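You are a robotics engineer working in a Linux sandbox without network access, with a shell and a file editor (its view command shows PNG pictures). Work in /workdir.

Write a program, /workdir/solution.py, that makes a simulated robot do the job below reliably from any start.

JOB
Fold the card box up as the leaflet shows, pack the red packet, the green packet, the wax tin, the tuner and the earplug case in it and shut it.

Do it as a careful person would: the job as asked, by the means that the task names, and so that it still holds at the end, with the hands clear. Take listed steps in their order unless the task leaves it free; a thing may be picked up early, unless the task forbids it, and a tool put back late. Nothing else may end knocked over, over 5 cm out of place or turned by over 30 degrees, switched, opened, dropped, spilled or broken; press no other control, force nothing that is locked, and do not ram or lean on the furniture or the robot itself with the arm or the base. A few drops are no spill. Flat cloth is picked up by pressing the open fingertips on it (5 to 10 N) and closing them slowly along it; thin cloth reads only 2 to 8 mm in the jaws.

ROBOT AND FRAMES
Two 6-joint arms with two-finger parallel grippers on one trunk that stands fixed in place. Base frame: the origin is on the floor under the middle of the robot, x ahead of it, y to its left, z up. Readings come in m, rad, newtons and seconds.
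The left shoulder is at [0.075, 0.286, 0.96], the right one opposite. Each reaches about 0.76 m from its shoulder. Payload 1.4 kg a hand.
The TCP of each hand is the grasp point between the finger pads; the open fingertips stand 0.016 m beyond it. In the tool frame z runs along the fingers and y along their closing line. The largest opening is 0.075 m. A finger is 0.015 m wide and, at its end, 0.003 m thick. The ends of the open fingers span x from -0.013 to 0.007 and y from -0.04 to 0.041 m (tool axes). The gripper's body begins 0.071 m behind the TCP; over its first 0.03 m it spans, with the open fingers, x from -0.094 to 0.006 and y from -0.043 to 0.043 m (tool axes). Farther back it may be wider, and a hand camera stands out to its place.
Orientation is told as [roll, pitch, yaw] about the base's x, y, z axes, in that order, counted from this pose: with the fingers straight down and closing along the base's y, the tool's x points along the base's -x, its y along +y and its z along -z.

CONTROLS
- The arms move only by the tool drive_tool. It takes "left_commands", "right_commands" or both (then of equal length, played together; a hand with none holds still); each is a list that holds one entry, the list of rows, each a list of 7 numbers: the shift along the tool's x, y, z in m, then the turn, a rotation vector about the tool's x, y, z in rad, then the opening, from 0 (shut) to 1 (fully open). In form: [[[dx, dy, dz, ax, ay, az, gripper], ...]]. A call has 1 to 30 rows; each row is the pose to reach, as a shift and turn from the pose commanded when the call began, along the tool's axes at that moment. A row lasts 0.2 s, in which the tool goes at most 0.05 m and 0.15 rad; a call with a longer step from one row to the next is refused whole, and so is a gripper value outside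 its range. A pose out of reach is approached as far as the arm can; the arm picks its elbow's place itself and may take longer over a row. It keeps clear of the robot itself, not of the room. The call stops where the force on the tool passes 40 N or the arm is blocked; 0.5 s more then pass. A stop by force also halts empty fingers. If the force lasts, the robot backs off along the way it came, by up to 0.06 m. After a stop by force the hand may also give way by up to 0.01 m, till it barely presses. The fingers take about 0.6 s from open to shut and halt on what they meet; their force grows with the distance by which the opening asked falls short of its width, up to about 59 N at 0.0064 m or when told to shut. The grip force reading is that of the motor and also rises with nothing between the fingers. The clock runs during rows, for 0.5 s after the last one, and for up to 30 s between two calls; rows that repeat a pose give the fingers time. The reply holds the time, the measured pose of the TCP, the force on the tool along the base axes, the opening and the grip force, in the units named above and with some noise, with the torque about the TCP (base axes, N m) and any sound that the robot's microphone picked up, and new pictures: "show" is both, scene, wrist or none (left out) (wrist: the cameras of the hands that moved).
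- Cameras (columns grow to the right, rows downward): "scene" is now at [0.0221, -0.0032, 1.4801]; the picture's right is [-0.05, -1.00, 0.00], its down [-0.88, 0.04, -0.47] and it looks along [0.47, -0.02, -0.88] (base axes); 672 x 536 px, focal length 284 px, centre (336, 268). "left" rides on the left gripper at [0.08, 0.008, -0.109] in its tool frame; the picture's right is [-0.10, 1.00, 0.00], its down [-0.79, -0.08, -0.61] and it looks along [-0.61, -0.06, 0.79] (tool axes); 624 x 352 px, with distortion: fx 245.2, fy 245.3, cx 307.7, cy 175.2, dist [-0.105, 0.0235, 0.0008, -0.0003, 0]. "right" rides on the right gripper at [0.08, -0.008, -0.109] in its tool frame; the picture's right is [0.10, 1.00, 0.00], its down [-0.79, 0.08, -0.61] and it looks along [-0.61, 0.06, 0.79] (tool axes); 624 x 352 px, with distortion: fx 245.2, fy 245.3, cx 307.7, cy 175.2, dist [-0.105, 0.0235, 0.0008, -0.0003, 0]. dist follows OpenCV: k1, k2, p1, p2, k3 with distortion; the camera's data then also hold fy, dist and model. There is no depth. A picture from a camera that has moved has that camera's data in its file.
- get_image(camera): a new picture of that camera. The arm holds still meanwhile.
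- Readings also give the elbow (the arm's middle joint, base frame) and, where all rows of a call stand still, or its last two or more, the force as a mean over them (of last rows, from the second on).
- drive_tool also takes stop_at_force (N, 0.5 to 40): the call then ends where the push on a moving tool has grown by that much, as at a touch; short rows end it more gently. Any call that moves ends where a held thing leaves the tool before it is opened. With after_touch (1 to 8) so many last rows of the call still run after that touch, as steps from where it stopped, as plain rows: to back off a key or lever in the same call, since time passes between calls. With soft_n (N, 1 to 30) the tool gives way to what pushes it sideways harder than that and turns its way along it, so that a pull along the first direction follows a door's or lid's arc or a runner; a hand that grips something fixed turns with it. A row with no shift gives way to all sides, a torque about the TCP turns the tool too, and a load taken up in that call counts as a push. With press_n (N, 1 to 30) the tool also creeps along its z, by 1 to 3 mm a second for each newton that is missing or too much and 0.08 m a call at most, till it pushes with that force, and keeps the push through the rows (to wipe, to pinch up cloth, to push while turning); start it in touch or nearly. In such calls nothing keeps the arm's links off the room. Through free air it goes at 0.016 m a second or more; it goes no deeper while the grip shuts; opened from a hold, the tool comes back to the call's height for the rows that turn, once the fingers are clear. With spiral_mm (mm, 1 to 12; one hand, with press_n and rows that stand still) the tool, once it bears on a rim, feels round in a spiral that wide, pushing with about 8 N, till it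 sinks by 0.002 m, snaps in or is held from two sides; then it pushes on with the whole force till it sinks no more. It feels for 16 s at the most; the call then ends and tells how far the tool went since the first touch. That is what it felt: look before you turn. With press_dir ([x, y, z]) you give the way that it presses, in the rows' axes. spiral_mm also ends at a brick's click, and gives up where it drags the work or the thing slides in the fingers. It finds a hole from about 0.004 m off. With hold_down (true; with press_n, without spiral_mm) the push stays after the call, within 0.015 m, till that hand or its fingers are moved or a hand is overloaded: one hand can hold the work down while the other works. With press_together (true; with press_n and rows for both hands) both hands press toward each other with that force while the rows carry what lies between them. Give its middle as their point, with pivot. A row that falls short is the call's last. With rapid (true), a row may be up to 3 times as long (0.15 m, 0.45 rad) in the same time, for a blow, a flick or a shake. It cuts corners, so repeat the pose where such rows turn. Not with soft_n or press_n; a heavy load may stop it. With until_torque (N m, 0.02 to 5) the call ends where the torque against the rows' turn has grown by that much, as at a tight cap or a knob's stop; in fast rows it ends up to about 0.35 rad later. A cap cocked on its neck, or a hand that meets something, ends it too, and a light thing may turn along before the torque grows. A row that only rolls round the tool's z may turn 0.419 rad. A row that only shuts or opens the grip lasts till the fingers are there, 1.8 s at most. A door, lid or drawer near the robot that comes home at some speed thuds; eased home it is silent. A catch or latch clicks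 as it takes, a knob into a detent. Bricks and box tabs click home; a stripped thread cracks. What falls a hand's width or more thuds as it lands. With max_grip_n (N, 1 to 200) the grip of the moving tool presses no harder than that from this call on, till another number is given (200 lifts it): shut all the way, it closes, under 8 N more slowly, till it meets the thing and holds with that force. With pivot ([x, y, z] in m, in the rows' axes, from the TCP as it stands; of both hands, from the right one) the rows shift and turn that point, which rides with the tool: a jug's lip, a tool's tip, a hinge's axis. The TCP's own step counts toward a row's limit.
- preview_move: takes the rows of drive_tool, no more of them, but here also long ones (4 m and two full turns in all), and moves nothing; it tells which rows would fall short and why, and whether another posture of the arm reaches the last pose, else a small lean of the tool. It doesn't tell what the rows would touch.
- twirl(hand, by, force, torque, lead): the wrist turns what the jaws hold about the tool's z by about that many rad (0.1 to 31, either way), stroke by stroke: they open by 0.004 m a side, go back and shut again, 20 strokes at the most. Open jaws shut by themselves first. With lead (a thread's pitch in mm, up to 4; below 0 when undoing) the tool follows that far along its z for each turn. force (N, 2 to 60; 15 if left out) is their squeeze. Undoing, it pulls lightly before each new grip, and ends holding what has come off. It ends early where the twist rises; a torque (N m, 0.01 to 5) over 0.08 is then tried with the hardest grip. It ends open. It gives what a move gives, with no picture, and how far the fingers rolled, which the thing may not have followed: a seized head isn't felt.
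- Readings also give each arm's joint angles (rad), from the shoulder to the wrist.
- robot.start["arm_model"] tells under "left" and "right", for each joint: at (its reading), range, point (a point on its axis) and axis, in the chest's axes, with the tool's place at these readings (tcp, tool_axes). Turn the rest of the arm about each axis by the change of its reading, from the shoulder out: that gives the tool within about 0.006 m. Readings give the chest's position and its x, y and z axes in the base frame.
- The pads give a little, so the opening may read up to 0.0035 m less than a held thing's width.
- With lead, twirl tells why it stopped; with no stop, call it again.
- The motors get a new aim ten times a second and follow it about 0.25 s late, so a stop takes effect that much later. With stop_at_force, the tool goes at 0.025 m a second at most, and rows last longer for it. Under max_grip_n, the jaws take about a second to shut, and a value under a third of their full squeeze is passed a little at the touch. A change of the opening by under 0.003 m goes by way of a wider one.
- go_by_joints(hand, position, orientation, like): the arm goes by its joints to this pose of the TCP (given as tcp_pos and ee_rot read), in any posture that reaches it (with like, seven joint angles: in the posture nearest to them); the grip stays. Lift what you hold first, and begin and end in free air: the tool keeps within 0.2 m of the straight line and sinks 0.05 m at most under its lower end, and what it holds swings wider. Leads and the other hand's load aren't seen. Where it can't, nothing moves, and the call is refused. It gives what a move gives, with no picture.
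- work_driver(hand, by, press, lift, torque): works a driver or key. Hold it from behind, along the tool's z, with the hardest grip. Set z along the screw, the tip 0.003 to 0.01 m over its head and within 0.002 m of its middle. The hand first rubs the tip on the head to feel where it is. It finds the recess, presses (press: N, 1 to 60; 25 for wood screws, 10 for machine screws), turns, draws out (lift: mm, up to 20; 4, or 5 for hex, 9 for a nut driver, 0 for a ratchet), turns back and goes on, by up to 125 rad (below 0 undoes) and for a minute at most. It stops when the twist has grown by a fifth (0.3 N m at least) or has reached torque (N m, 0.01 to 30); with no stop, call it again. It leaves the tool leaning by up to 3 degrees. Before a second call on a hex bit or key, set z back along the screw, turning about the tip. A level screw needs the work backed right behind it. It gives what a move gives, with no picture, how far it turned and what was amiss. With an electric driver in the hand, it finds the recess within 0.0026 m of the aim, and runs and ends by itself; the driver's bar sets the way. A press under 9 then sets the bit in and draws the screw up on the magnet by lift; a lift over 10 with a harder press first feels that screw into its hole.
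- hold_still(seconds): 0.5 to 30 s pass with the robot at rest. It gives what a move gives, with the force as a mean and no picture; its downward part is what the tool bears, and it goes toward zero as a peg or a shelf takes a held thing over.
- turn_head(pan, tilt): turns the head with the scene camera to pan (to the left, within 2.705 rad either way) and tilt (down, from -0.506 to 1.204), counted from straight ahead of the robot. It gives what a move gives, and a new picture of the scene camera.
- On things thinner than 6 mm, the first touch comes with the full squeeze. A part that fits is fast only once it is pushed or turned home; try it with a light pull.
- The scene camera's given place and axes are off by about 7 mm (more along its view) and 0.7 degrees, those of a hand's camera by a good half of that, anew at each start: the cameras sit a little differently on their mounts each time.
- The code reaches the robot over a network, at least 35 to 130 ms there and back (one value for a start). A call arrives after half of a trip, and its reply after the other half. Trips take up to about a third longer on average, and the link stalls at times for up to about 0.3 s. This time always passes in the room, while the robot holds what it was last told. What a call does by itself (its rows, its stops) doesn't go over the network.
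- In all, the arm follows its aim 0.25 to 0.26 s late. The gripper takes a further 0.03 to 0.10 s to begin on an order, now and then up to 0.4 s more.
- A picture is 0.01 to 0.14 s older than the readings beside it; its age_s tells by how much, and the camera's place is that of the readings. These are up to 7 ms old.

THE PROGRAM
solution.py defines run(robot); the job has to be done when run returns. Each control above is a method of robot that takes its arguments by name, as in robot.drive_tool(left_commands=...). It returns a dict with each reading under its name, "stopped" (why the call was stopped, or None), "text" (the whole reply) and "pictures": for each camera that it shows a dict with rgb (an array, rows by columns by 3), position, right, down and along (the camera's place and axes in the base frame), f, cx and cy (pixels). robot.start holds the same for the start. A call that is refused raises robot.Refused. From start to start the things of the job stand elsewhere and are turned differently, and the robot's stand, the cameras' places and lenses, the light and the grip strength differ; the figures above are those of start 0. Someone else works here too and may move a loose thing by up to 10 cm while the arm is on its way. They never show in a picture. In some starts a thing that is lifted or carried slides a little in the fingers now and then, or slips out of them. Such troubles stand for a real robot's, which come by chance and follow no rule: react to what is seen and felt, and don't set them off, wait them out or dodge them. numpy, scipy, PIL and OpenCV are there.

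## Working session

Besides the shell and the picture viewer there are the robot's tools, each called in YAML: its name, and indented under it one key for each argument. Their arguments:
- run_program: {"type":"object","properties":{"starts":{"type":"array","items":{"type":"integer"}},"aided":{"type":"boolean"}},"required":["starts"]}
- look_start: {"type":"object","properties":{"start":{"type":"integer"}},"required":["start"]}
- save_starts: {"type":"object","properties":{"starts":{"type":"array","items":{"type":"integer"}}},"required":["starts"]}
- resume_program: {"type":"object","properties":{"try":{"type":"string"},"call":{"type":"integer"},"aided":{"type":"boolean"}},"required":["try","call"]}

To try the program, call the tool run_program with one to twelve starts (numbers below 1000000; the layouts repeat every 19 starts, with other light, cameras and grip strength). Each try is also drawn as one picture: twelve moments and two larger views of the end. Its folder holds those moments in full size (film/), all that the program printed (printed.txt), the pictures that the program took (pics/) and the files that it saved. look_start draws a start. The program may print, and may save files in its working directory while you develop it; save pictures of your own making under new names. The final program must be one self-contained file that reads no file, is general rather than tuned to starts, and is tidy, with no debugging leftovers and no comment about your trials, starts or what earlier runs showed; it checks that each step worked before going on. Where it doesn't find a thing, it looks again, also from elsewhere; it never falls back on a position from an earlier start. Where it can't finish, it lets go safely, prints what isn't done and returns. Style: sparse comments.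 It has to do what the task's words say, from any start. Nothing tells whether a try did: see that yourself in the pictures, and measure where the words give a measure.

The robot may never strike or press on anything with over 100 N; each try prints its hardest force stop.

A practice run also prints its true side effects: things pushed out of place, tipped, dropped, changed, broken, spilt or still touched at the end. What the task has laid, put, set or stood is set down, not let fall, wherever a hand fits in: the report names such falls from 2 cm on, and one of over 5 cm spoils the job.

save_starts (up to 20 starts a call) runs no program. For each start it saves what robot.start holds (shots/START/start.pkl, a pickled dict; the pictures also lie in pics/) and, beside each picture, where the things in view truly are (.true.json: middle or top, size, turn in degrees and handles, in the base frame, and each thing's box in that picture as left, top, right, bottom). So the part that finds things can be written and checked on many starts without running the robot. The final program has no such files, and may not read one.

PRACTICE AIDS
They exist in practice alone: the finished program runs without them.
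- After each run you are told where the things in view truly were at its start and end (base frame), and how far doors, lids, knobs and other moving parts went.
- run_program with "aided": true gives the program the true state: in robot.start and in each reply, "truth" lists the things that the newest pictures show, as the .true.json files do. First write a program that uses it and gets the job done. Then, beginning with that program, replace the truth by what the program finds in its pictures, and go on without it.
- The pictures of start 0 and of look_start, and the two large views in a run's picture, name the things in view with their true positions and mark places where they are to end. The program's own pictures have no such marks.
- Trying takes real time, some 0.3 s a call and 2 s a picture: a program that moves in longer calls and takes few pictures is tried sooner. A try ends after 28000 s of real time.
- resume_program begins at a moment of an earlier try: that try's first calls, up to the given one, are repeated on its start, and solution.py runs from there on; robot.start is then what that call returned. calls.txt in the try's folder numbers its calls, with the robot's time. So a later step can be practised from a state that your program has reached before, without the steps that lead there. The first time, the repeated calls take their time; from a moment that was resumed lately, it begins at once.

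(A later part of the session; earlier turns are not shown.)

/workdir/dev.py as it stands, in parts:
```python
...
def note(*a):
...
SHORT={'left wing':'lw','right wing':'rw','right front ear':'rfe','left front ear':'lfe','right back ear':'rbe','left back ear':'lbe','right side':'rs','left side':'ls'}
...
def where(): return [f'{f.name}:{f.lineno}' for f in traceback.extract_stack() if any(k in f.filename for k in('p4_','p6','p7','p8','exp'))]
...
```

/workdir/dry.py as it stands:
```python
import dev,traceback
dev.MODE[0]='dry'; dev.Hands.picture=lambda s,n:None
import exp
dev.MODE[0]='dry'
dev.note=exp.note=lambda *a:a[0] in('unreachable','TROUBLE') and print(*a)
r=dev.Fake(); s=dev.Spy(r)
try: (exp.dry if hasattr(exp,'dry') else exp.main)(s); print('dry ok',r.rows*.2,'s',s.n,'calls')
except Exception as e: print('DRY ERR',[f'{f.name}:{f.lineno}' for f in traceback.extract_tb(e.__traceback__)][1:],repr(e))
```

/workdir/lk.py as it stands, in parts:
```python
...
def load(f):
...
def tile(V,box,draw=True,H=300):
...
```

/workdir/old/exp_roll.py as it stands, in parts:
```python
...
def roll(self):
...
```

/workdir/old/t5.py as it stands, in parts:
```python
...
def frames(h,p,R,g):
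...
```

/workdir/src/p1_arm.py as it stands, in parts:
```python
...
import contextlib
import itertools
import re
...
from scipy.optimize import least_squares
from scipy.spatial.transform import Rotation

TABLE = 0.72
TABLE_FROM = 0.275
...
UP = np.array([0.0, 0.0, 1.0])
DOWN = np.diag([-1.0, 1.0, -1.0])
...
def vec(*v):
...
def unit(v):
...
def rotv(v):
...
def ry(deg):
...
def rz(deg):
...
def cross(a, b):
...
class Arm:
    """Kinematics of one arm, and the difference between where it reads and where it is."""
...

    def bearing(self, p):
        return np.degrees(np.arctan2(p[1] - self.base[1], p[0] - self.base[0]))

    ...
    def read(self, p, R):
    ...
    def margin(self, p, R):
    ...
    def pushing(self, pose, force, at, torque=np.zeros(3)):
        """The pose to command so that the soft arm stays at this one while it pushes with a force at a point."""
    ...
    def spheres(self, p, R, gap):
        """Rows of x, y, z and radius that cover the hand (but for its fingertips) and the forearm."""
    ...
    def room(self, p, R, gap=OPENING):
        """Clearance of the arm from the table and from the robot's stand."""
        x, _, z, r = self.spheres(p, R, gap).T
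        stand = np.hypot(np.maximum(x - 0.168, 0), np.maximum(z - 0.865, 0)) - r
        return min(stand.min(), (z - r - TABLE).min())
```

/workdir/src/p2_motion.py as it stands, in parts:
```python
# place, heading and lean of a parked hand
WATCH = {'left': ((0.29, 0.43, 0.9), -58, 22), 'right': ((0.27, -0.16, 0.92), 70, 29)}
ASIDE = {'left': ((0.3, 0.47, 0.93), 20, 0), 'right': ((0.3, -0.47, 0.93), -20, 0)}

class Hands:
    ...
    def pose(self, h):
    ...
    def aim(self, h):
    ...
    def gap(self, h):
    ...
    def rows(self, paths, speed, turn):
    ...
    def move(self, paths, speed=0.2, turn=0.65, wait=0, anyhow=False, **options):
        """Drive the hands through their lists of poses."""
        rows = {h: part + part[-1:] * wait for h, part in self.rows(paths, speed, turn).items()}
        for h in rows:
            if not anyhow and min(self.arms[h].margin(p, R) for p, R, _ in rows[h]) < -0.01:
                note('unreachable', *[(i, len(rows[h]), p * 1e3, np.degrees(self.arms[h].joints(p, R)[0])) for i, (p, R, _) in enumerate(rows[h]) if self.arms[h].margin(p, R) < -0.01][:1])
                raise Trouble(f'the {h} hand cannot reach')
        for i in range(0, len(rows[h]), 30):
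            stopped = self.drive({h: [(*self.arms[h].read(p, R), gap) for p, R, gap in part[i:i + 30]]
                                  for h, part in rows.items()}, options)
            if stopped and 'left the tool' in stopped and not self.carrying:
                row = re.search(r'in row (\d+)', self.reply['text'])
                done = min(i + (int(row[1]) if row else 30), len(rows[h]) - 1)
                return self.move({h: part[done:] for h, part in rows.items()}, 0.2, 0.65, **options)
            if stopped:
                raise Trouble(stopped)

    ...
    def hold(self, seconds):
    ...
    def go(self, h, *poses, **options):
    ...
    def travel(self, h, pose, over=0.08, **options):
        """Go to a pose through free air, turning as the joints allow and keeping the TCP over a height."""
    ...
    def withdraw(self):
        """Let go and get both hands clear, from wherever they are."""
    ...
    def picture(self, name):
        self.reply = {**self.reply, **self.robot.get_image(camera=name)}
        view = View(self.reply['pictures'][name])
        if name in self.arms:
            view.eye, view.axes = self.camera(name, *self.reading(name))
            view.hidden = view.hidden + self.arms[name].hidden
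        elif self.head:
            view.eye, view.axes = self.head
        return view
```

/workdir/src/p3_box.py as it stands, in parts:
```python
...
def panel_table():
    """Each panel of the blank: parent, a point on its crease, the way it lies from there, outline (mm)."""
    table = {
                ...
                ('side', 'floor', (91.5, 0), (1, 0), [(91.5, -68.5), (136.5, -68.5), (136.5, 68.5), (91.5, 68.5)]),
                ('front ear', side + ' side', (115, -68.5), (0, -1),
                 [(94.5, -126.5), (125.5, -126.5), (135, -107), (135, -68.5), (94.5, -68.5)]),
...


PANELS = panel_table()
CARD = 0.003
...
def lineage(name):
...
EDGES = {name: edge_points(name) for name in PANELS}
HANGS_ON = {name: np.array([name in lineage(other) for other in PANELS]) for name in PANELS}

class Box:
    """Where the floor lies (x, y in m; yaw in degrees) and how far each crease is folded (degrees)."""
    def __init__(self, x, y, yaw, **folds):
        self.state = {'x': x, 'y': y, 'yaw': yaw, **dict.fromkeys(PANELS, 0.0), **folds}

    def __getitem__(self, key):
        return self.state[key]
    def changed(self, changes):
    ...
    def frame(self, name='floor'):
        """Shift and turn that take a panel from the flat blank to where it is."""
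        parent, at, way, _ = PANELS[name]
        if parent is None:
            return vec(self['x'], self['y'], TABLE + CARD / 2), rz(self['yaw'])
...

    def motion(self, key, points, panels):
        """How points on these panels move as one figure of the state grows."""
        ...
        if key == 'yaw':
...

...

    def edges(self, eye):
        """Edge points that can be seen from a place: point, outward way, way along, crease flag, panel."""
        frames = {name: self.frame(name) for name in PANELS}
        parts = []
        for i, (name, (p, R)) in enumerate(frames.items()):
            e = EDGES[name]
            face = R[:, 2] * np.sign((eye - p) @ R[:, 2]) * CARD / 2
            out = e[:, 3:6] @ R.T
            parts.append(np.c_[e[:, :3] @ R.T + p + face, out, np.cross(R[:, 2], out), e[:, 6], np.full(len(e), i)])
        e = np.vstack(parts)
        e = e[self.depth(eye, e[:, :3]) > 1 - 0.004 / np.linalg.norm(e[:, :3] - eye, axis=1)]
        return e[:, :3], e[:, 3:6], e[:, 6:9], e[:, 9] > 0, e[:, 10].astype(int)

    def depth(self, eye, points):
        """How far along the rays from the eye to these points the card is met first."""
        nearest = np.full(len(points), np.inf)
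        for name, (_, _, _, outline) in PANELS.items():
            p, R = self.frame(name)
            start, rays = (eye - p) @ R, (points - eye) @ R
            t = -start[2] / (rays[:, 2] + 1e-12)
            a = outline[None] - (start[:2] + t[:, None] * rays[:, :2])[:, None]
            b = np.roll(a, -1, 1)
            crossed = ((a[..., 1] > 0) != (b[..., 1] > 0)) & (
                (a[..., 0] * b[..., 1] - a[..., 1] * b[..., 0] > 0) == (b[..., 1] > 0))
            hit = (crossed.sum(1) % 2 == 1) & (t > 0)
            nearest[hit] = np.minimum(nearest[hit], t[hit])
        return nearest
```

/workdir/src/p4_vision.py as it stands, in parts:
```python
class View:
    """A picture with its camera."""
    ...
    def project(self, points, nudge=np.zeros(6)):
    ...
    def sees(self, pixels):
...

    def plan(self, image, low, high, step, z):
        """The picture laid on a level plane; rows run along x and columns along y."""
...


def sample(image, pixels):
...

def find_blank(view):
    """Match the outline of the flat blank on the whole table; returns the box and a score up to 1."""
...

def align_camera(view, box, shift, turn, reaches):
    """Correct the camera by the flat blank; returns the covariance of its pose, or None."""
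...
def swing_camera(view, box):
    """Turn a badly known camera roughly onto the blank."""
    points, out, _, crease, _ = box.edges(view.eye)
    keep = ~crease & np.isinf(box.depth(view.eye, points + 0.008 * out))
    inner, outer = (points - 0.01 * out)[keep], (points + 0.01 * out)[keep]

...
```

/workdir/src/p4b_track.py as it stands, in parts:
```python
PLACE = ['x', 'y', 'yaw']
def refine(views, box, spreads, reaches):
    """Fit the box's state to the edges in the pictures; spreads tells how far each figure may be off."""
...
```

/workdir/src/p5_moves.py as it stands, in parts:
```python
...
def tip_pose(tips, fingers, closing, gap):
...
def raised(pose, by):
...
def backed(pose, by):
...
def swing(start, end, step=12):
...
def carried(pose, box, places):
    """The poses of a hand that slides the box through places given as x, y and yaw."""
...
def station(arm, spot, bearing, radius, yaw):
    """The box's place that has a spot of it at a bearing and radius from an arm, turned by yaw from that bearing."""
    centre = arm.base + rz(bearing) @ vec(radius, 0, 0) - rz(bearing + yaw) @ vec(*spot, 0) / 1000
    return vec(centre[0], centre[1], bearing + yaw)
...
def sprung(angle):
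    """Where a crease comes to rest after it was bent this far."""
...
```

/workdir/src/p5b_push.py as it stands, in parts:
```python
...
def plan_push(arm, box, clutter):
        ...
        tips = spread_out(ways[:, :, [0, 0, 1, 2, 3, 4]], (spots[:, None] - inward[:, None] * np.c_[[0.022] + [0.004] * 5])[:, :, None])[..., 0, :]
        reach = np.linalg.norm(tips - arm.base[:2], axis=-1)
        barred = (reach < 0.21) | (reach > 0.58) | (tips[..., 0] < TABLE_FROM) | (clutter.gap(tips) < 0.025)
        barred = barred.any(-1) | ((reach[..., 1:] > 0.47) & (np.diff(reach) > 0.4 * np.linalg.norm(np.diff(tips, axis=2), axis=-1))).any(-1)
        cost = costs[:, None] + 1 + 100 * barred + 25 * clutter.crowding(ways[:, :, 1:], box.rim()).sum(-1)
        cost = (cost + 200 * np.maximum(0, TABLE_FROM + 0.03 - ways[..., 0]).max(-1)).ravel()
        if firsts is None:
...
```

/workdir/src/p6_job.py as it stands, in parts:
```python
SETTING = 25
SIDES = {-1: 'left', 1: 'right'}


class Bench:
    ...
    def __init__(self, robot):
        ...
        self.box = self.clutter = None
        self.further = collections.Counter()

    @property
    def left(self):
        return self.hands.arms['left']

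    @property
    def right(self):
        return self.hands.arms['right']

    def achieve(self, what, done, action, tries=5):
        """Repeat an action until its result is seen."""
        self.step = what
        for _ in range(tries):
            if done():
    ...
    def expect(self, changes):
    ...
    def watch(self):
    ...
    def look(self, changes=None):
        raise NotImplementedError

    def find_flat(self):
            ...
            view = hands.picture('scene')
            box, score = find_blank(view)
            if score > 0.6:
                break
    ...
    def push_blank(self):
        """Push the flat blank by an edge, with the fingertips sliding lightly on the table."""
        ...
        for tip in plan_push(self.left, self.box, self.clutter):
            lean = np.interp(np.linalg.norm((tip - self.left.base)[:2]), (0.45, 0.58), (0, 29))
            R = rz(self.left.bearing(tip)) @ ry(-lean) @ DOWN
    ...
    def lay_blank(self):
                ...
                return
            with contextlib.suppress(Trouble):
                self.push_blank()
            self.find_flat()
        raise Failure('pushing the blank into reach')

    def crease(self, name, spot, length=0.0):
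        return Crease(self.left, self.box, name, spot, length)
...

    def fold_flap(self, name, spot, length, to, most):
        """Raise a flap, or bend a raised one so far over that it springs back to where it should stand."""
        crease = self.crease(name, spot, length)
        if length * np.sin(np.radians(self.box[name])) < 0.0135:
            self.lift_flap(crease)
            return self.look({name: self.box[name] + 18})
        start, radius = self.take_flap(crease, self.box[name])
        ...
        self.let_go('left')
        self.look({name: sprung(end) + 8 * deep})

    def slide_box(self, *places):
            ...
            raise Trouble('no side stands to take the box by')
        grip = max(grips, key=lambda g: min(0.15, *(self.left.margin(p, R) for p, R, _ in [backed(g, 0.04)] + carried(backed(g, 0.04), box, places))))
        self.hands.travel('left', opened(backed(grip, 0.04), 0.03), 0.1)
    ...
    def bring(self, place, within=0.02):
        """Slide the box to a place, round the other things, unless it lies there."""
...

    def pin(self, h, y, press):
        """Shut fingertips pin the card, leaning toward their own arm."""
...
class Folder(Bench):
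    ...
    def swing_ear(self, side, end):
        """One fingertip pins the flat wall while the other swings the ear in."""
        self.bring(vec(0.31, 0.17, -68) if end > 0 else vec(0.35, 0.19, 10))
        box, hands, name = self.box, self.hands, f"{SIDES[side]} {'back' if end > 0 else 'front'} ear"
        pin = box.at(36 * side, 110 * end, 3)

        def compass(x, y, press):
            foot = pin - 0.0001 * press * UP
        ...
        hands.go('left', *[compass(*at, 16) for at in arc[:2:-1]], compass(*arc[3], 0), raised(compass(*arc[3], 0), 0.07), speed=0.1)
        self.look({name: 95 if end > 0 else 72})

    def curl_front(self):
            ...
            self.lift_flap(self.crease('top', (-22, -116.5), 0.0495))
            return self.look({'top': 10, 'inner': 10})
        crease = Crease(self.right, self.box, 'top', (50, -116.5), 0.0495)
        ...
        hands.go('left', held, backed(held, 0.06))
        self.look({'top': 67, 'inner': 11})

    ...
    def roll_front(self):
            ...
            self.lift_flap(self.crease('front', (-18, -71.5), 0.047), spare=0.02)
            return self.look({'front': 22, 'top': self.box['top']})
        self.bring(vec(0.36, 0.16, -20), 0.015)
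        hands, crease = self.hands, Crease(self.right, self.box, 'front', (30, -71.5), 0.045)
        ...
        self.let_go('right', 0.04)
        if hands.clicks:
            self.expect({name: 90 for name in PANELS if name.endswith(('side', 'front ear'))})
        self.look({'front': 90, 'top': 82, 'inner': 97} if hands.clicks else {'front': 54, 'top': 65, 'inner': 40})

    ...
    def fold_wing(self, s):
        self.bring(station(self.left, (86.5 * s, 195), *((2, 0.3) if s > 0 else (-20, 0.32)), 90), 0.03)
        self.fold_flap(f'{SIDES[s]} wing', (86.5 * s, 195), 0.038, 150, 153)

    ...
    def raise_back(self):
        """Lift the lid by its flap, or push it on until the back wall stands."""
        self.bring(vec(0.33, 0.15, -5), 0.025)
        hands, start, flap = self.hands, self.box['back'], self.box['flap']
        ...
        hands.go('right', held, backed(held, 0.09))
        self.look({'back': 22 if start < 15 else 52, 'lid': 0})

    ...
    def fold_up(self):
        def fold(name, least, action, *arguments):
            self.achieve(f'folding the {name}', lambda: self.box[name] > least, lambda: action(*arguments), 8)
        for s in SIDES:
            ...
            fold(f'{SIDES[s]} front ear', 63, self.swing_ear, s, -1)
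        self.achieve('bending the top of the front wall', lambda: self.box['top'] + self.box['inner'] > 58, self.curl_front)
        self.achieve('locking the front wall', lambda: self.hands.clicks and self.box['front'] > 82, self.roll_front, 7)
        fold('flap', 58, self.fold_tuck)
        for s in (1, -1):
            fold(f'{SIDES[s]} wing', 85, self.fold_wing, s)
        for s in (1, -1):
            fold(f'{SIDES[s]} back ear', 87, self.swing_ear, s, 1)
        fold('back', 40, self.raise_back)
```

View /workdir/view/m.png

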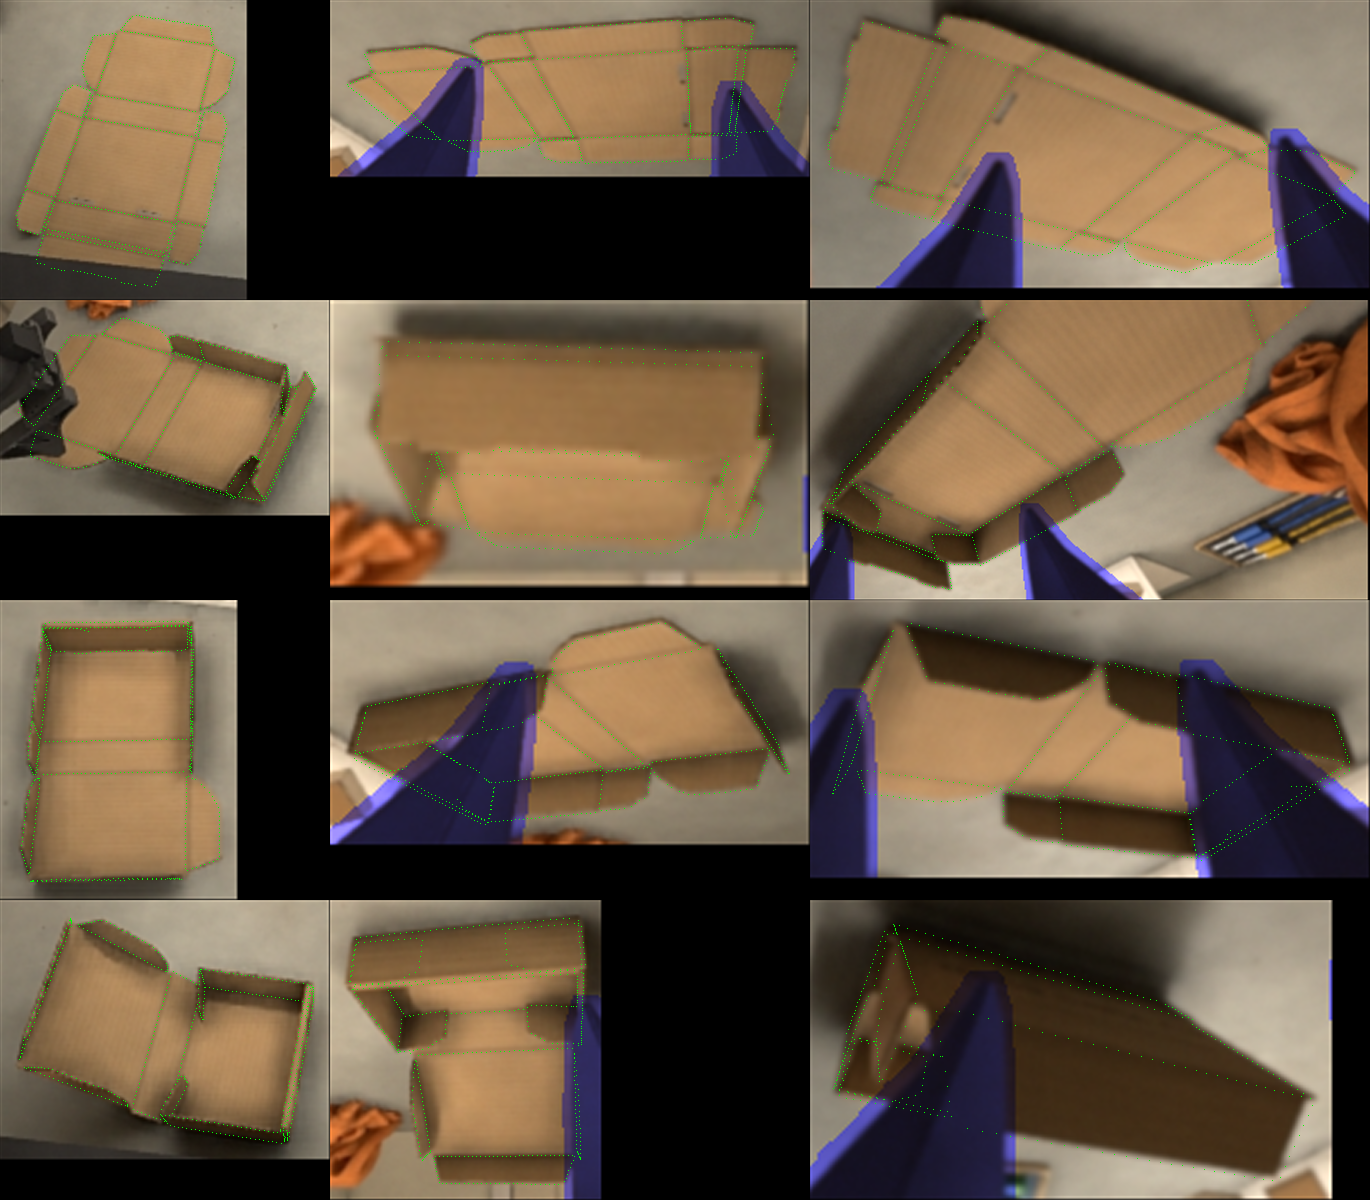

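```bash
cd /workdir && python3 - <<'E'
s=open('src/p4_vision.py').read()
i=s.index("def find_blank(view):"); j=s.index("def align_camera(")
s=s[:i]+'''def find_outline(view, box, turns, pull=0.0):
    """Match the box's outline on the whole table, with a pull toward its last place; gives the box and a score."""
    step, low, half = 0.005, vec(-0.1, -0.5), 64
    brown = view.plan(view.brown, low, (1.0, 0.9), step, TABLE)
    table, card = np.percentile(brown[80:150, 70:190], (20, 90))
    mask = np.clip((brown - table) / (card - table), 0, 1).astype(np.float32)
    mask[view.plan(view.hidden, low, (1.0, 0.9), step, TABLE) > 0] = 0.5
    places = low + (np.moveaxis(np.indices(np.subtract(mask.shape, 2 * half)), 0, -1) + half) * step
    handicap, best = pull * np.linalg.norm(places - box.place[:2], axis=2), (-np.inf, None)
    for turn in turns:
        turned, shape = box.changed({'yaw': box['yaw'] + turn}), np.zeros((2 * half + 1, 2 * half + 1), np.float32)
        for name in PANELS:
            rays = turned.corners(name) - view.eye
            corners = (view.eye + rays * (TABLE - view.eye[2]) / rays[:, 2:])[:, :2] - box.place[:2]
            cv2.fillPoly(shape, [np.int32(np.round((corners / step + half)[:, ::-1] * 16))], 1, shift=4)
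        ring = cv2.dilate(shape, np.ones((7, 7))) - shape
        _, score, _, (j, i) = cv2.minMaxLoc(cv2.matchTemplate(mask, shape / shape.sum() - ring / ring.sum(), cv2.TM_CCORR) - handicap)
        if score > best[0]:
            best = score, turned.changed(dict(zip('xy', places[i, j])))
    return best[::-1]


def edges_in(view, box):
    """The box's edges that a camera sees, with their pixels, outward normals and lengths in the picture."""
    points, out, along, crease, panel = box.edges(view.eye)
    pixels = view.project(points)
    run = view.project(points + 0.001 * along) - pixels
    normal = unit(run[:, ::-1] * [1, -1] + 1e-9)
    normal *= np.sign(((view.project(points + 0.001 * out) - pixels) * normal).sum(1))[:, None]
    return points, out, crease, panel, pixels, normal, np.linalg.norm(run, axis=1)


def match_edges(view, box, reach):
    """Seek the box's edges and creases in the picture, within reach pixels of where they should be."""
    points, out, crease, panel, pixels, normal, _ = edges_in(view, box)
    lines = pixels[:, None] + normal[:, None] * np.arange(-reach - 2, reach + 2.1, 0.25)[None, :, None]
    light = np.log(sample(view.light, lines) + 1)
    fall = -gaussian_filter1d(sample(view.brown, lines), 4, order=1, mode='nearest') / 0.004
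    dip = gaussian_filter1d(light, 8, order=2, mode='nearest', truncate=8) / 0.00025
    change = np.hypot(gaussian_filter1d(light, 3, order=1, mode='nearest') / 0.008, fall)
    flat = points[:, 2] < TABLE + 1.5 * CARD
    flat &= ~crease | (np.abs([box[name] for name in PANELS])[panel] < 30)
    score = np.where(flat[:, None], np.where(crease[:, None], dip, fall), change)[:, 8:-8]
    best, each = score.argmax(1), np.arange(len(score))
    found = lines[each, best + 8]
    open_edge = np.isinf(box.depth(view.eye, points + 0.008 * out))
    good = (score[each, best] > 1) & (best > 0) & (best < score.shape[1] - 1) & view.sees(found) & view.sees(pixels)
    good &= np.where(crease, flat & (reach <= 10), open_edge | (reach <= 4))
    return points[good], found[good], normal[good], panel[good]


'''+s[j:]
s=s.replace('''    def plan(self, image''','''    def hide(self, spheres):
        for *centre, radius in spheres:
            depth = (centre - self.eye) @ self.axes[:, 2]
            if depth > 0.1:
                cv2.circle(self.hidden, np.int32(self.project(vec(*centre)).clip(-9999, 9999)), int(self.focal[0] * (radius + 0.012) / depth), 1, -1)

    @functools.cached_property
    def ridges(self):
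        """For each pixel, how surely it lies on an edge, as a vector at twice that edge's angle."""
        shade = np.dstack([np.log(self.light + 20), 4 * self.brown])
        shade -= 0.8 * cv2.GaussianBlur(shade, (0, 0), 4)
        u, v = (cv2.Sobel(shade, -1, *order, scale=1 / 8) for order in ((1, 0), (0, 1)))
        strongest = cv2.dilate((u * u + v * v).sum(2), np.ones((5, 5))) + 0.018 ** 2
        return np.dstack([(u * u - v * v).sum(2), (2 * u * v).sum(2)]) / strongest[..., None]

    def plan(self, image''')
open('src/p4_vision.py','w').write(s)
s=open('src/p1_arm.py').read().replace("import itertools","import functools\nimport itertools"); open('src/p1_arm.py','w').write(s)
s=open('src/p3_box.py').read()
s=s.replace("**dict.fromkeys(PANELS, 0.0), **folds}\n","**dict.fromkeys(PANELS, 0.0), **folds}\n        self.frames = {'floor': (vec(x, y, TABLE + CARD / 2), rz(yaw))}\n")
i=s.index("        parent, at, way, _ = PANELS[name]\n        if parent is None"); j=s.index("    def motion(")
s=s[:i]+'''        if name not in self.frames:
            parent, at, way, _ = PANELS[name]
            (p, R), fold = self.frame(parent), rotv(cross(way, UP) * np.radians(self[name]))
            self.frames[name] = p + R @ (at - fold @ at), R @ fold
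        return self.frames[name]

    def corners(self, name):
        p, R = self.frame(name)
        return PANELS[name][3] @ R[:, :2].T + p

'''+s[j:]
s=s.replace('''            a = outline[None] - (start[:2] + t[:, None] * rays[:, :2])[:, None]
            b = np.roll(a, -1, 1)
            crossed = ((a[..., 1] > 0) != (b[..., 1] > 0)) & (
                (a[..., 0] * b[..., 1] - a[..., 1] * b[..., 0] > 0) == (b[..., 1] > 0))
            hit = (crossed.sum(1) % 2 == 1) & (t > 0)
''','''            met = (start + t[:, None] * rays) * [1, 1, 0] + UP
            hit = ((BOUNDS[name] @ met.T).max(0) < 0) & (t > 0)
''').replace("for name, (_, _, _, outline) in PANELS.items():\n            p, R = self.frame(name)\n            start","for name in PANELS:\n            p, R = self.frame(name)\n            start")
s=s.replace("HANGS_ON =","BOUNDS = {name: ConvexHull(panel[3]).equations for name, panel in PANELS.items()}\nHANGS_ON =")
s=s.replace("np.cross(R[:, 2], out), e[:, 6]","e[:, [4, 3, 5]] * [-1, 1, 1] @ R.T, e[:, 6]")
open('src/p3_box.py','w').write(s)
s=open('src/p1_arm.py').read().replace("from scipy.spatial.transform","from scipy.spatial import ConvexHull\nfrom scipy.spatial.transform"); open('src/p1_arm.py','w').write(s)
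s=open('src/p2_motion.py').read()
s=s.replace("            view.eye, view.axes = self.head\n","            view.eye, view.axes = self.head\n        for h in self.arms.keys() - {name}:\n            view.hide(self.arms[h].spheres(*self.pose(h), self.gap(h)))\n")
open('src/p2_motion.py','w').write(s)
open('src/p4b_track.py','a').write('''

def support(views, box):
    """How well the pictures bear out the box's edges; above nought where most of them are there."""
    total = 0
    for view in views:
        _, _, crease, _, pixels, normal, length = edges_in(view, box)
        (u, v), (a, b) = normal.T, sample(view.ridges, pixels).T
        total += ((np.maximum(0, a * (u * u - v * v) + b * 2 * u * v) - 0.3) * np.sqrt(length))[view.sees(pixels) & ~crease].sum()
    return total


def track(views, box, unsure, loose):
    """The box as the pictures show it; unsure creases may stand at any angle, loose ones may have given a little."""
    place = {'x': 0.01, 'y': 0.01, 'yaw': 3}
    found = find_outline(views[0], box, range(-30, 31, 3), 1.0)[0]
    box = max((refine(views[:1], guess, place, (6, 4, 3)) for guess in (box, found)), key=lambda guess: support(views, guess))
    for name in sorted(unsure, key=lambda name: len(lineage(name))):
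        angles = np.r_[box[name], 0:122:4]
        scores = [support(views, box.changed({name: angle})) - 0.01 * abs(angle - box[name]) for angle in angles]
        box = refine(views, box.changed({name: angles[np.argmax(scores)]}), {name: 5}, (3,))
    return refine(views, box, {**place, **dict.fromkeys(loose, 1.0), **dict.fromkeys(unsure, 4)}, (4, 3, 2))
''')
E
cat > t15.py <<'E'
from lk import *
import sys
stress=sys.argv[1]; E=[]
LOCK={'front':89.4,'top':82,'inner':97,**{n:89.5 for n in PANELS if n.endswith(('side','front ear'))}}
for f in sorted(sum((glob.glob(f'runs/{r}/look*.pkl') for r in sys.argv[2:]),[])):
    D,V=load(f); ch=D['changes']; b=Box(**D['prior']); T=D['true']
    if stress=='0' : b=b.changed(ch or {})
    free=[n for n in PANELS if n!='floor']
    if T['front']>85: b=b.changed(LOCK); free=[n for n in free if n not in LOCK]
    un=[n for n in (free if ch is None or stress=='2' else ch) if n in free and n!='inner']
    t=time.time(); e=track(V,b,un,[n for n in free if n in un or b[n]>5 and n!='inner']); t=time.time()-t
    d={k:(e[k]-T[k])*(1e3 if k in 'xy' else 1) for k in T}; d['top']+=d.pop('inner'); E+=[d[k] for k in un]
    bad=[f'{SHORT.get(k,k)}:{e[k]:.0f}/{T[k]:.0f}{"" if k in D["fresh"] else "?"}' if k not in PLACE else f'{k}{v:+.1f}' for k,v in d.items() if abs(v)>(2.5 if k in PLACE else 3.5)]
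    if bad: print(f[5:-4],*bad)
print(len(E),np.median(np.abs(E)),t)
E
python3 t15.py 0 076_start1 076_start16
```

```text
076_start1/look074 ls:19/23
076_start1/look215 top:62/61?
076_start1/look300 flap:18/23
076_start1/look344 rw:18/23
076_start1/look354 rw:37/42
076_start1/look379 rw:84/89
076_start1/look402 lw:18/23
076_start1/look412 lw:38/42
076_start1/look512 y+4.2 back:96/89 rbe:101/92 lbe:102/92
076_start16/look430 x+3.3
104 1.3673238377222297 0.36939215660095215
```

```bash
cd /workdir && python3 - <<'E'
s=open('src/p3_box.py').read()
i=s.index("    def edges(self, eye):"); j=s.index("    def depth(")
s=s[:i]+'''    def edges(self, eye):
        """Edge points seen from a place: point, outward way, way along, whether a crease, whether on the outline, panel."""
        parts = []
        for i, (name, e) in enumerate(EDGES.items()):
            p, R = self.frame(name)
            face = np.tile(R[:, 2] * np.sign((eye - p) @ R[:, 2]) * CARD / 2, (len(e), 1))
            parts.append((e[:, :3] @ R.T + p + face, face, e[:, 3:6] @ R.T, e[:, [4, 3, 5]] * [-1, 1, 1] @ R.T, e[:, 6] > 0, np.full(len(e), i)))
        points, face, out, along, crease, panel = map(np.concatenate, zip(*parts))
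        seen = self.depth(eye, points) > 1 - 0.004 / np.linalg.norm(points - eye, axis=1)
        behind = 2 * face * ((((eye - points) * out).sum(1) > 0) & (points[:, 2] > TABLE + FLATZ))[:, None]
        outline = np.isinf(self.depth(eye, points - behind + 0.008 * out)) & ~crease
        return [part[seen] for part in (points - behind * outline[:, None], out, along, crease, outline, panel)]

'''+s[j:]+"FLATZ = 1.5 * CARD\n"
open('src/p3_box.py','w').write(s)
s=open('src/p4_vision.py').read()
s=s.replace("points, out, along, crease, panel = box.edges(view.eye)","points, out, along, crease, outline, panel = box.edges(view.eye)").replace("return points, out, crease, panel, pixels","return points, outline, crease, panel, pixels").replace("points, out, crease, panel, pixels, normal, _ = edges_in","points, outline, crease, panel, pixels, normal, _ = edges_in")
s=s.replace("    open_edge = np.isinf(box.depth(view.eye, points + 0.008 * out))\n","").replace("open_edge |","outline |")
s=s.replace("""    points, out, _, crease, _ = box.edges(view.eye)
    keep = ~crease & np.isinf(box.depth(view.eye, points + 0.008 * out))
""","    points, out, _, _, keep, _ = box.edges(view.eye)\n")
open('src/p4_vision.py','w').write(s)
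E
python3 t15.py 0 076_start1 076_start16;python3 t15.py 1 076_start1 076_start16; python3 t15.py 2 076_start1
```

```text
076_start1/look231 top:72/65?
076_start1/look368 y-2.6
076_start1/look379 rw:84/89
076_start1/look491 y+4.5 back:50/44 lid:122/0
076_start1/look512 y+4.4 back:96/89 rbe:101/92 lbe:102/92
076_start16/look145 rs:21/18?
076_start16/look217 top:13/12?
076_start16/look321 flap:46/42
076_start16/look340 y-3.2
076_start16/look355 y-2.9
076_start16/look365 y-2.8
076_start16/look376 y-2.6
076_start16/look401 lw:28/23
104 1.6397170780929553 0.3992767333984375
076_start1/look231 top:72/65?
076_start1/look368 y-2.6
076_start1/look379 rw:84/89
076_start1/look412 lw:38/42
076_start1/look491 y+4.4 back:97/44 lid:87/0
076_start1/look512 y+4.5 back:97/89 lid:88/94 flap:70/86 rbe:101/92 lbe:102/92
076_start16/look145 rs:21/18?
076_start16/look321 flap:46/42
076_start16/look340 y-3.2
076_start16/look355 y-2.9
076_start16/look365 y-2.8
076_start16/look376 y-2.6
076_start16/look401 lw:27/23
076_start16/look422 lw:90/86
104 1.6459383086378399 0.4366946220397949
076_start1/look093 top:-4/0 rw:-4/0?
076_start1/look110 rw:-4/0?
076_start1/look121 rw:-4/0?
076_start1/look146 flap:-4/-0 lw:32/0
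076_start1/look187 rs:84/80 lw:-7/0
076_start1/look202 front:9/-0 top:1/12? flap:-5/-0 lw:-6/0
076_start1/look215 front:21/-0 top:20/61? flap:-5/0 lw:-9/0
076_start1/look231 top:72/65? flap:-4/0 lw:-8/0
076_start1/look239 rfe:78/74 lw:-3/0
076_start1/look284 lw:-4/0
076_start1/look300 lw:-5/0
076_start1/look310 flap:46/41
076_start1/look344 lbe:5/1
076_start1/look368 y-2.6
076_start1/look387 lbe:5/1
076_start1/look402 lbe:5/1 lw:27/23
076_start1/look412 flap:74/70
076_start1/look423 flap:74/70
076_start1/look431 rbe:8/1
076_start1/look439 flap:64/70 rbe:-2/1
076_start1/look447 flap:64/70
076_start1/look455 flap:65/70
076_start1/look491 back:98/44 lid:86/0 flap:78/69 rbe:105/101 lbe:89/102 lw:81/86
076_start1/look512 y+3.9 back:97/89 lid:87/94 flap:71/86 rw:49/89? lw:83/88
362 1.6529271447294676 1.6219110488891602
```

```bash
cd /workdir && python3 - <<'E'
s=open('src/p4b_track.py').read()
i=s.index("def support(")
s=s[:i]+'''def silhouette(view, box):
    shape = np.zeros(view.light.shape, np.uint8)
    for name in PANELS:
        cv2.fillConvexPoly(shape, np.int32(view.project(box.corners(name)).clip(-2000, 2000) * 16), 1, shift=4)
    return shape


def card_map(view, box):
    """From 1 where the picture has the card's colour to -1 where it has not."""
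    shape = silhouette(view, box)
    near = (cv2.dilate(shape, np.ones((41, 41))) > 0) & (view.hidden == 0)
    table, card = np.percentile(view.brown[near], (15, 80)) if near.any() else (0, 1)
    level = (view.brown - table) / (card - table + 1e-6)
    return np.clip(np.minimum(4 * level - 2, 9 - 4 * level), -1, 1) * (view.hidden == 0)


def support(views, maps, box):
    """How well the pictures bear out the box's edges and outline."""
    total = sum(0.06 * cards[silhouette(view, box) > 0].sum() for view, cards in zip(views, maps))
    for view in views:
        _, _, crease, _, pixels, normal, length = edges_in(view, box)
        (u, v), (a, b) = normal.T, sample(view.ridges, pixels).T
        total += ((np.maximum(0, a * (u * u - v * v) + b * 2 * u * v) - 0.25) * np.sqrt(np.minimum(length, 0.7)))[view.sees(pixels) & ~crease].sum()
    return total


def track(views, box, unsure, loose):
    """The box as the pictures show it; unsure creases may stand at any angle, loose ones may have given a little."""
    place = {'x': 0.01, 'y': 0.01, 'yaw': 3}
    found = find_outline(views[0], box, range(-30, 31, 3), 1.0)[0]
    maps = [card_map(view, found) for view in views[:2]]
    box = max((refine(views[:1], guess, place, (6, 4, 3)) for guess in (box, found)), key=lambda guess: support(views, maps, guess))
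    for name in sorted(unsure, key=lambda name: len(lineage(name))) * (1 + (len(unsure) > 1)):
        angles = np.r_[box[name], np.arange(0, 94, 2) if name in ('back', 'lid') else np.arange(0, 118, 4)]
        scores = [support(views, maps, box.changed({name: angle})) - 0.02 * abs(angle - box[name]) for angle in angles]
        box = refine(views, box.changed({name: angles[np.argmax(scores)]}), {**place, name: 5}, (3,))
    for view in views[1:NV]:
        align_camera(view, box, 0.0005, 0.002, (3, 2))
    return refine(views, box, {**place, **dict.fromkeys(loose, 0.4), **dict.fromkeys(unsure, 4)}, (4, 3, 2))
NV = int(os.environ.get('NV', 3))
'''
open('src/p4b_track.py','w').write(s)
E
NV=1 python3 t15.py 1 076_start1 076_start16 | tr '\n' ';' | sed 's/076_start//g' & NV=3 python3 t15.py 1 076_start1 076_start16 > /tmp/o; wait; echo; echo; cat /tmp/o | tr '\n' ';' | sed 's/076_start//g'
```

```text
1/look231 top:72/65?;1/look368 y-2.6;1/look379 rw:84/89;1/look491 back:40/44;1/look512 y+4.4 back:94/89 flap:66/86 rbe:101/92 lbe:102/92;16/look145 rs:21/18?;16/look166 rs:86/83;16/look183 x+2.7;16/look191 ls:82/78;16/look321 flap:46/42;16/look340 y-3.2;16/look355 y-2.9;16/look365 y-2.8;16/look376 y-2.6;16/look401 lw:27/23;16/look422 lw:90/86;104 1.6689617095904623 0.42578625679016113;

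1/look121 rs:87/83;1/look138 rfe:79/74?;1/look231 top:72/65?;1/look368 y-3.0;1/look379 rw:85/89;1/look512 y+4.1 back:93/89 flap:66/86 rbe:101/92 lbe:102/92;16/look145 rs:21/18?;16/look191 ls:82/78;16/look321 flap:46/42;16/look340 y-3.3;16/look355 y-2.8;16/look365 y-3.1;16/look376 y-2.5;16/look401 lw:28/23;16/look422 lw:90/86;104 1.4350261374032784 0.4314737319946289;
```

```bash
cd /workdir && python3 - <<'E'
s=open('src/p4b_track.py').read()
s=s.replace("    for view in views[1:NV]:\n        align_camera(view, box, 0.0005, 0.002, (3, 2))\n","""    for name in loose:
        give = max(range(-30, 19, 6), key=lambda by: support(views, maps, box.changed({name: box[name] + by})) - 12 * (by != 0))
        box = box.changed({name: box[name] + give})
""").replace("NV = int(os.environ.get('NV', 3))\n","").replace("fromkeys(loose, 0.4)","fromkeys(loose, 0.25)")
open('src/p4b_track.py','w').write(s)
s=open('src/p6_job.py').read()
s=s.replace('''        raise NotImplementedError
''','''        """See how the box lies now; changes are the angles that the last move should have left."""
        fixed = LOCKED if self.hands.clicks else {}
        unsure = [name for name in (self.working if changes is None else changes) if name not in fixed]
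        guess = self.box.changed({**(changes or {}), **fixed})
        loose = [name for name in PANELS if guess[name] > 35 and name not in (*unsure, *fixed, 'back', 'lid')]
        seen = track(self.watch(), guess, unsure, loose)
        self.box = seen.changed({name: (seen[name] + guess[name]) / 2 for name in unsure
                                 if abs(seen[name] - guess[name]) < 7 and name not in ('back', 'lid')})
''')
s=s.replace("SIDES = {-1: 'left', 1: 'right'}\n","SIDES = {-1: 'left', 1: 'right'}\nLOCKED = {'front': 89.5, 'top': 82, 'inner': 97, **{name: 89.5 for name in PANELS if name.endswith(('side', 'front ear'))}}\n")
s=s.replace("def achieve(self, what, done, action, tries=5):","def achieve(self, what, creases, done, action, tries=8):").replace("        self.step = what\n","        self.working = creases\n").replace("self.further = collections.Counter()","self.working, self.further = [], collections.Counter()")
s=s.replace("f'folding the {name}', lambda: self.box[name] > least, lambda: action(*arguments), 8)","f'folding the {name}', [name], lambda: self.box[name] > least, lambda: action(*arguments))")
s=s.replace("front wall', lambda: self.box['top']","front wall', ['top'], lambda: self.box['top']").replace("'locking the front wall', lambda: self.hands.clicks and self.box['front'] > 82, self.roll_front, 7)","'locking the front wall', ['front', 'top', 'inner'], lambda: self.hands.clicks, self.roll_front)")
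s=s.replace('''        if hands.clicks:
            self.expect({name: 90 for name in PANELS if name.endswith(('side', 'front ear'))})
        self.look({'front': 90, 'top': 82, 'inner': 97} if hands.clicks else {'front': 54, 'top': 65, 'inner': 40})''',"        self.look({'front': 54, 'top': 65, 'inner': 40})")
s=s.replace("return self.look({'top': 10, 'inner': 10})","self.expect({'inner': 5})\n            return self.look({'top': 14})").replace("self.look({'top': 67, 'inner': 11})","self.expect({'inner': 10})\n        self.look({'top': 66})").replace("self.look({'front': 22, 'top': self.box['top']})","self.look({'front': 22})")
s=s.replace("self.look({name: self.box[name] + 18})","self.look({name: 23 + self.box[name] / 2})").replace("self.look({name: sprung(end) + 8 * deep})","self.look({name: sprung(end) + 9.5 * deep})").replace("wing', 85,","wing', 83.5,").replace("fold('back', 40,","fold('back', 35,").replace("else 52, 'lid': 0}","else 46}")
# ears
s=s.replace("pin = box.at(36 * side, 110 * end, 3)","pin = box.at(35 * side, 92 if end > 0 else -108, 3)")
i=s.index("        def compass(x, y, press):"); j=s.index("        self.look({name: 95")
s=s[:i]+'''        def compass(angle, press):
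            foot = pin - 0.0001 * press * UP
            span = box.at((91.5 - 40 * np.sin(np.radians(angle))) * side, (68.5 + 40 * np.cos(np.radians(angle))) * end, 3) - pin
            span += np.interp(angle, (70, 105), (0.14, 0.45)) * np.linalg.norm(span) * UP
            closing = unit(span)
            pose = tip_pose(foot + span / 2, unit(closing * closing[2] - UP), -side * end * closing, np.linalg.norm(span))
            return self.left.pushing(pose, -press * UP, foot)
        arc = swing(0, (140 if end > 0 else 120) + min(self.further[name], 8))
        hands.travel('left', raised(compass(-26, 0), 0.05), 0.1)
        hands.go('left', raised(compass(-26, 0), 0.008), speed=0.08, max_grip_n=200)
        hands.go('left', compass(-26, 16), *[compass(a, 16) for a in arc], speed=0.05, turn=0.5, wait=2)
        self.further[name] += 4
        hands.hold(SETTING)
        note(' swung', self.robot.true.get(name))
        hands.go('left', *[compass(a, 16) for a in swing(arc[-1], 48)], compass(48, 0), raised(compass(48, 0), 0.07), speed=0.1)
'''+s[j:]
s=s.replace("self.look({name: 95 if end > 0 else 72})","self.look({name: 93 if end > 0 else 76})")
s=s.replace("self.bring(vec(0.31, 0.17, -68) if end > 0 else vec(0.35, 0.19, 10))","self.bring(self.near_arm(0.315, 0.17, -68) if end > 0 else self.near_arm(0.35, 0.19, 10))")
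s=s.replace('''    def pin(self, h, y, press):''','''    def near_arm(self, x, y, yaw):
        """A place for the box, following the left arm's own offset."""
        return vec(max(x + self.left.error[6], TABLE_FROM + 0.02), y + self.left.error[7], yaw)

    def pin(self, h, y, press):''')
s=s.replace("self.bring(vec(0.36, 0.16, -20), 0.015)","self.bring(self.near_arm(0.36, 0.16, -20), 0.015)").replace("self.bring(vec(0.33, 0.15, -5), 0.025)","self.bring(self.near_arm(0.33, 0.15, -5), 0.025)")
s=s.replace("grip = max(grips, key=lambda g: min(0.15, *(self.left.margin(p, R) for p, R, _ in [backed(g, 0.04)] + carried(backed(g, 0.04), box, places))))","grip = max(grips, key=lambda g: min(map(self.left.ease, [g, backed(g, 0.04), *carried(g, box, places), *carried(backed(g, 0.04), box, places)])))")
s=s.replace("def fold_flap(self, name, spot, length, to, most):","def fold_flap(self, name, spot, length, to, most, slant=0):").replace("        crease = self.crease(name, spot, length)\n        if length","        crease = self.crease(name, spot, length)\n        crease.slant = max(crease.slant, slant)\n        if length")
s=s.replace("(86.5 * s, 195), 0.038, 150, 153)","(86.5 * s, 203), 0.038, 151, 153, 14)")
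s=s.replace("box, score = find_blank(view)\n            if score > 0.6:","box, score = find_outline(view, Box(0.4, 0.2, 0), range(-180, 180, 3))\n            if score > 0.45:")
s=s.replace('''            lean = np.interp(np.linalg.norm((tip - self.left.base)[:2]), (0.45, 0.58), (0, 29))''','''            lean = np.interp(np.linalg.norm((tip - self.left.root)[:2]), (0.43, 0.57), (0, 36))''')
s=s.replace('''            with contextlib.suppress(Trouble):
                self.push_blank()
''','''            try:
                self.push_blank()
            except Trouble:
                self.hands.withdraw()
''')
open('src/p6_job.py','w').write(s)
s=open('src/p1_arm.py').read()
s=s.replace('''    def bearing(self, p):
        return np.degrees(np.arctan2(p[1] - self.base[1], p[0] - self.base[0]))''','''    @property
    def root(self):
        return self.base + self.error[6:9]

    def bearing(self, p):
        return np.degrees(np.arctan2(p[1] - self.root[1], p[0] - self.root[0]))''')
s=s.replace('''        x, _, z, r = self.spheres(p, R, gap).T
        stand = np.hypot(np.maximum(x - 0.168, 0), np.maximum(z - 0.865, 0)) - r
        return min(stand.min(), (z - r - TABLE).min())
''','''        x, _, z, r = self.spheres(*self.read(p, R), gap).T
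        stand = np.hypot(np.maximum(x - 0.168, 0), np.maximum(z - 0.865, 0)) - r
        return min(stand.min(), (self.spheres(p, R, gap)[:, 2] - r - TABLE).min())

    def ease(self, pose):
        """Below nought where a pose cannot be had, 1 where it is well clear of all limits."""
        return min(1, self.margin(*pose[:2]) / 0.15, (self.room(*pose) - 0.01) / 0.025)
''')
open('src/p1_arm.py','w').write(s)
s=open('src/p5_moves.py').read().replace("centre = arm.base +","centre = arm.root +"); open('src/p5_moves.py','w').write(s)
s=open('src/p5b_push.py').read().replace("arm.base","arm.root").replace("(reach > 0.58)","(reach > 0.57)").replace("> 0.47)","> 0.46)").replace("200 * np.maximum(0, TABLE_FROM + 0.03 - ways[..., 0]).max(-1)","np.maximum(0, np.maximum(200 * (TABLE_FROM + 0.03 - ways[..., 0]), 30 * (ways[..., 1] - 0.3))).max(-1)"); open('src/p5b_push.py','w').write(s)
s=open('src/p2_motion.py').read()
s=s.replace("for p, R, _ in rows[h]) < -0.01:\n                note","for p, R, _ in rows[h]) < min(-0.01, self.arms[h].margin(*self.aim(h)[:2]) - 0.02):\n                note")
s=s.replace("-58, 22)","-58, 28)").replace("70, 29)","70, 34)").replace("((0.3, 0.47, 0.93), 20, 0)","((0.25, 0.52, 0.95), 45, 0)")
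open('src/p2_motion.py','w').write(s)
E
python3 t15.py 1 076_start1 | tr '\n' ';' | sed 's/076_start//g'; python3 dry.py | head; python3 t13.py | tr '\n' ';'; python3 - <<'E'
from dev import *
A=Arm('left')
for r in (.4,.43,.46,.5,.54,.57):
    R=ry(-np.interp(r,(.43,.57),(0,36)))@DOWN; print(r,[round(A.margin(vec(.06+r,.3,.72+z)-R@[.005,0,.016],R),2) for z in (0,.04)],end=';')
T=[]
for k in range(18):
    S=pickle.load(open(f'shots/{k}/start.pkl','rb')); v=View(S['pictures']['scene']); import json
    t=json.load(open(f'shots/{k}/pics/000_scene.true.json')); t=t if isinstance(t,list) else t['things']
    c=np.mean([x['centre'] for x in t if x['name'] in('red packet','green packet','wax tin','tuner','earplug case')],0)
    T.append(v.plan(S['pictures']['scene']['rgb'],c[:2]-.14,c[:2]+.1399,.00125,.74)[::-1,::-1])
print([x for x in t if x['name']=='tuner'])
cv2.imwrite('view/m.png',np.vstack([np.hstack(T[i:i+6]) for i in(0,6,12)])[...,::-1])
E
```

```text
1/look231 top:72/65?;1/look368 y-2.6;1/look379 rw:84/89;1/look478 lid:3/-0;1/look512 y+4.4 back:93/89 flap:66/86 rbe:101/92 lbe:102/92;74 1.647737088954261 2.543053150177002;ROOM 0.001 left 3 ['fold_flap:171', 'let_go:152']
dry ok 546.4 s 297 calls
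0 [0.9] [404. 181. -97.] 0.0;1 [2.9, 0.6] [349. 201. -99.] 0.2;2 [2.3, 1.9, 2.9, 1.0, 0.5] [384. 167. -96.] 0.5;3 [0.9] [402. 137. -92.] 0.0;4 [1.9, 3.8, 1.4, 3.3, 0.6] [389. 180. -98.] 0.4;5 [0.9] [406. 172. -83.] 0.0;6 [1.5, 1.4, 0.3] [ 359.  168. -100.] 0.2;7 [0.5] [386. 158. -97.] 0.0;8 [6.8, 4.1, 0.5] [367. 184. -89.] 0.2;9 [4.0, 1.5, 0.6] [386. 175. -98.] 0.2;10 [7.1, 4.3, 1.4, 1.0, 0.3] [ 348.  148. -109.] 0.5;11 [3.6, 0.7] [349. 190. -89.] 0.1;12 [1.0] [393. 236. -80.] 0.0;13 [1.8, 0.9] [373. 118. -92.] 0.1;14 [2.0, 1.4, 1.3, 0.2] [ 341.  159. -103.] 0.3;15 [5.1, 3.9, 1.5, 0.9] [362. 235. -95.] 0.3;16 [6.2, 3.2, 1.6, 0.5] [386. 162. -93.] 0.4;17 [7.0, 5.7, 3.6, 0.6] [362. 190. -87.] 0.3;18 [1.4, 3.3, 0.6] [ 344.   97. -114.] 0.2;0.4 [np.float64(0.77), np.float64(0.67)];0.43 [np.float64(0.65), np.float64(0.55)];0.46 [np.float64(0.8), np.float64(0.7)];0.5 [np.float64(0.97), np.float64(0.91)];0.54 [np.float64(1.04), np.float64(1.01)];0.57 [np.float64(1.02), np.float64(1.06)];[{'name': 'tuner', 'centre': [0.476, -0.274, 0.734], 'size': [0.048, 0.03, 0.018], 'yaw': 3.0, 'tilt': 0, 'foot_top_z': [0.725, 0.743], 'box': [436, 278, 451, 295]}]
```

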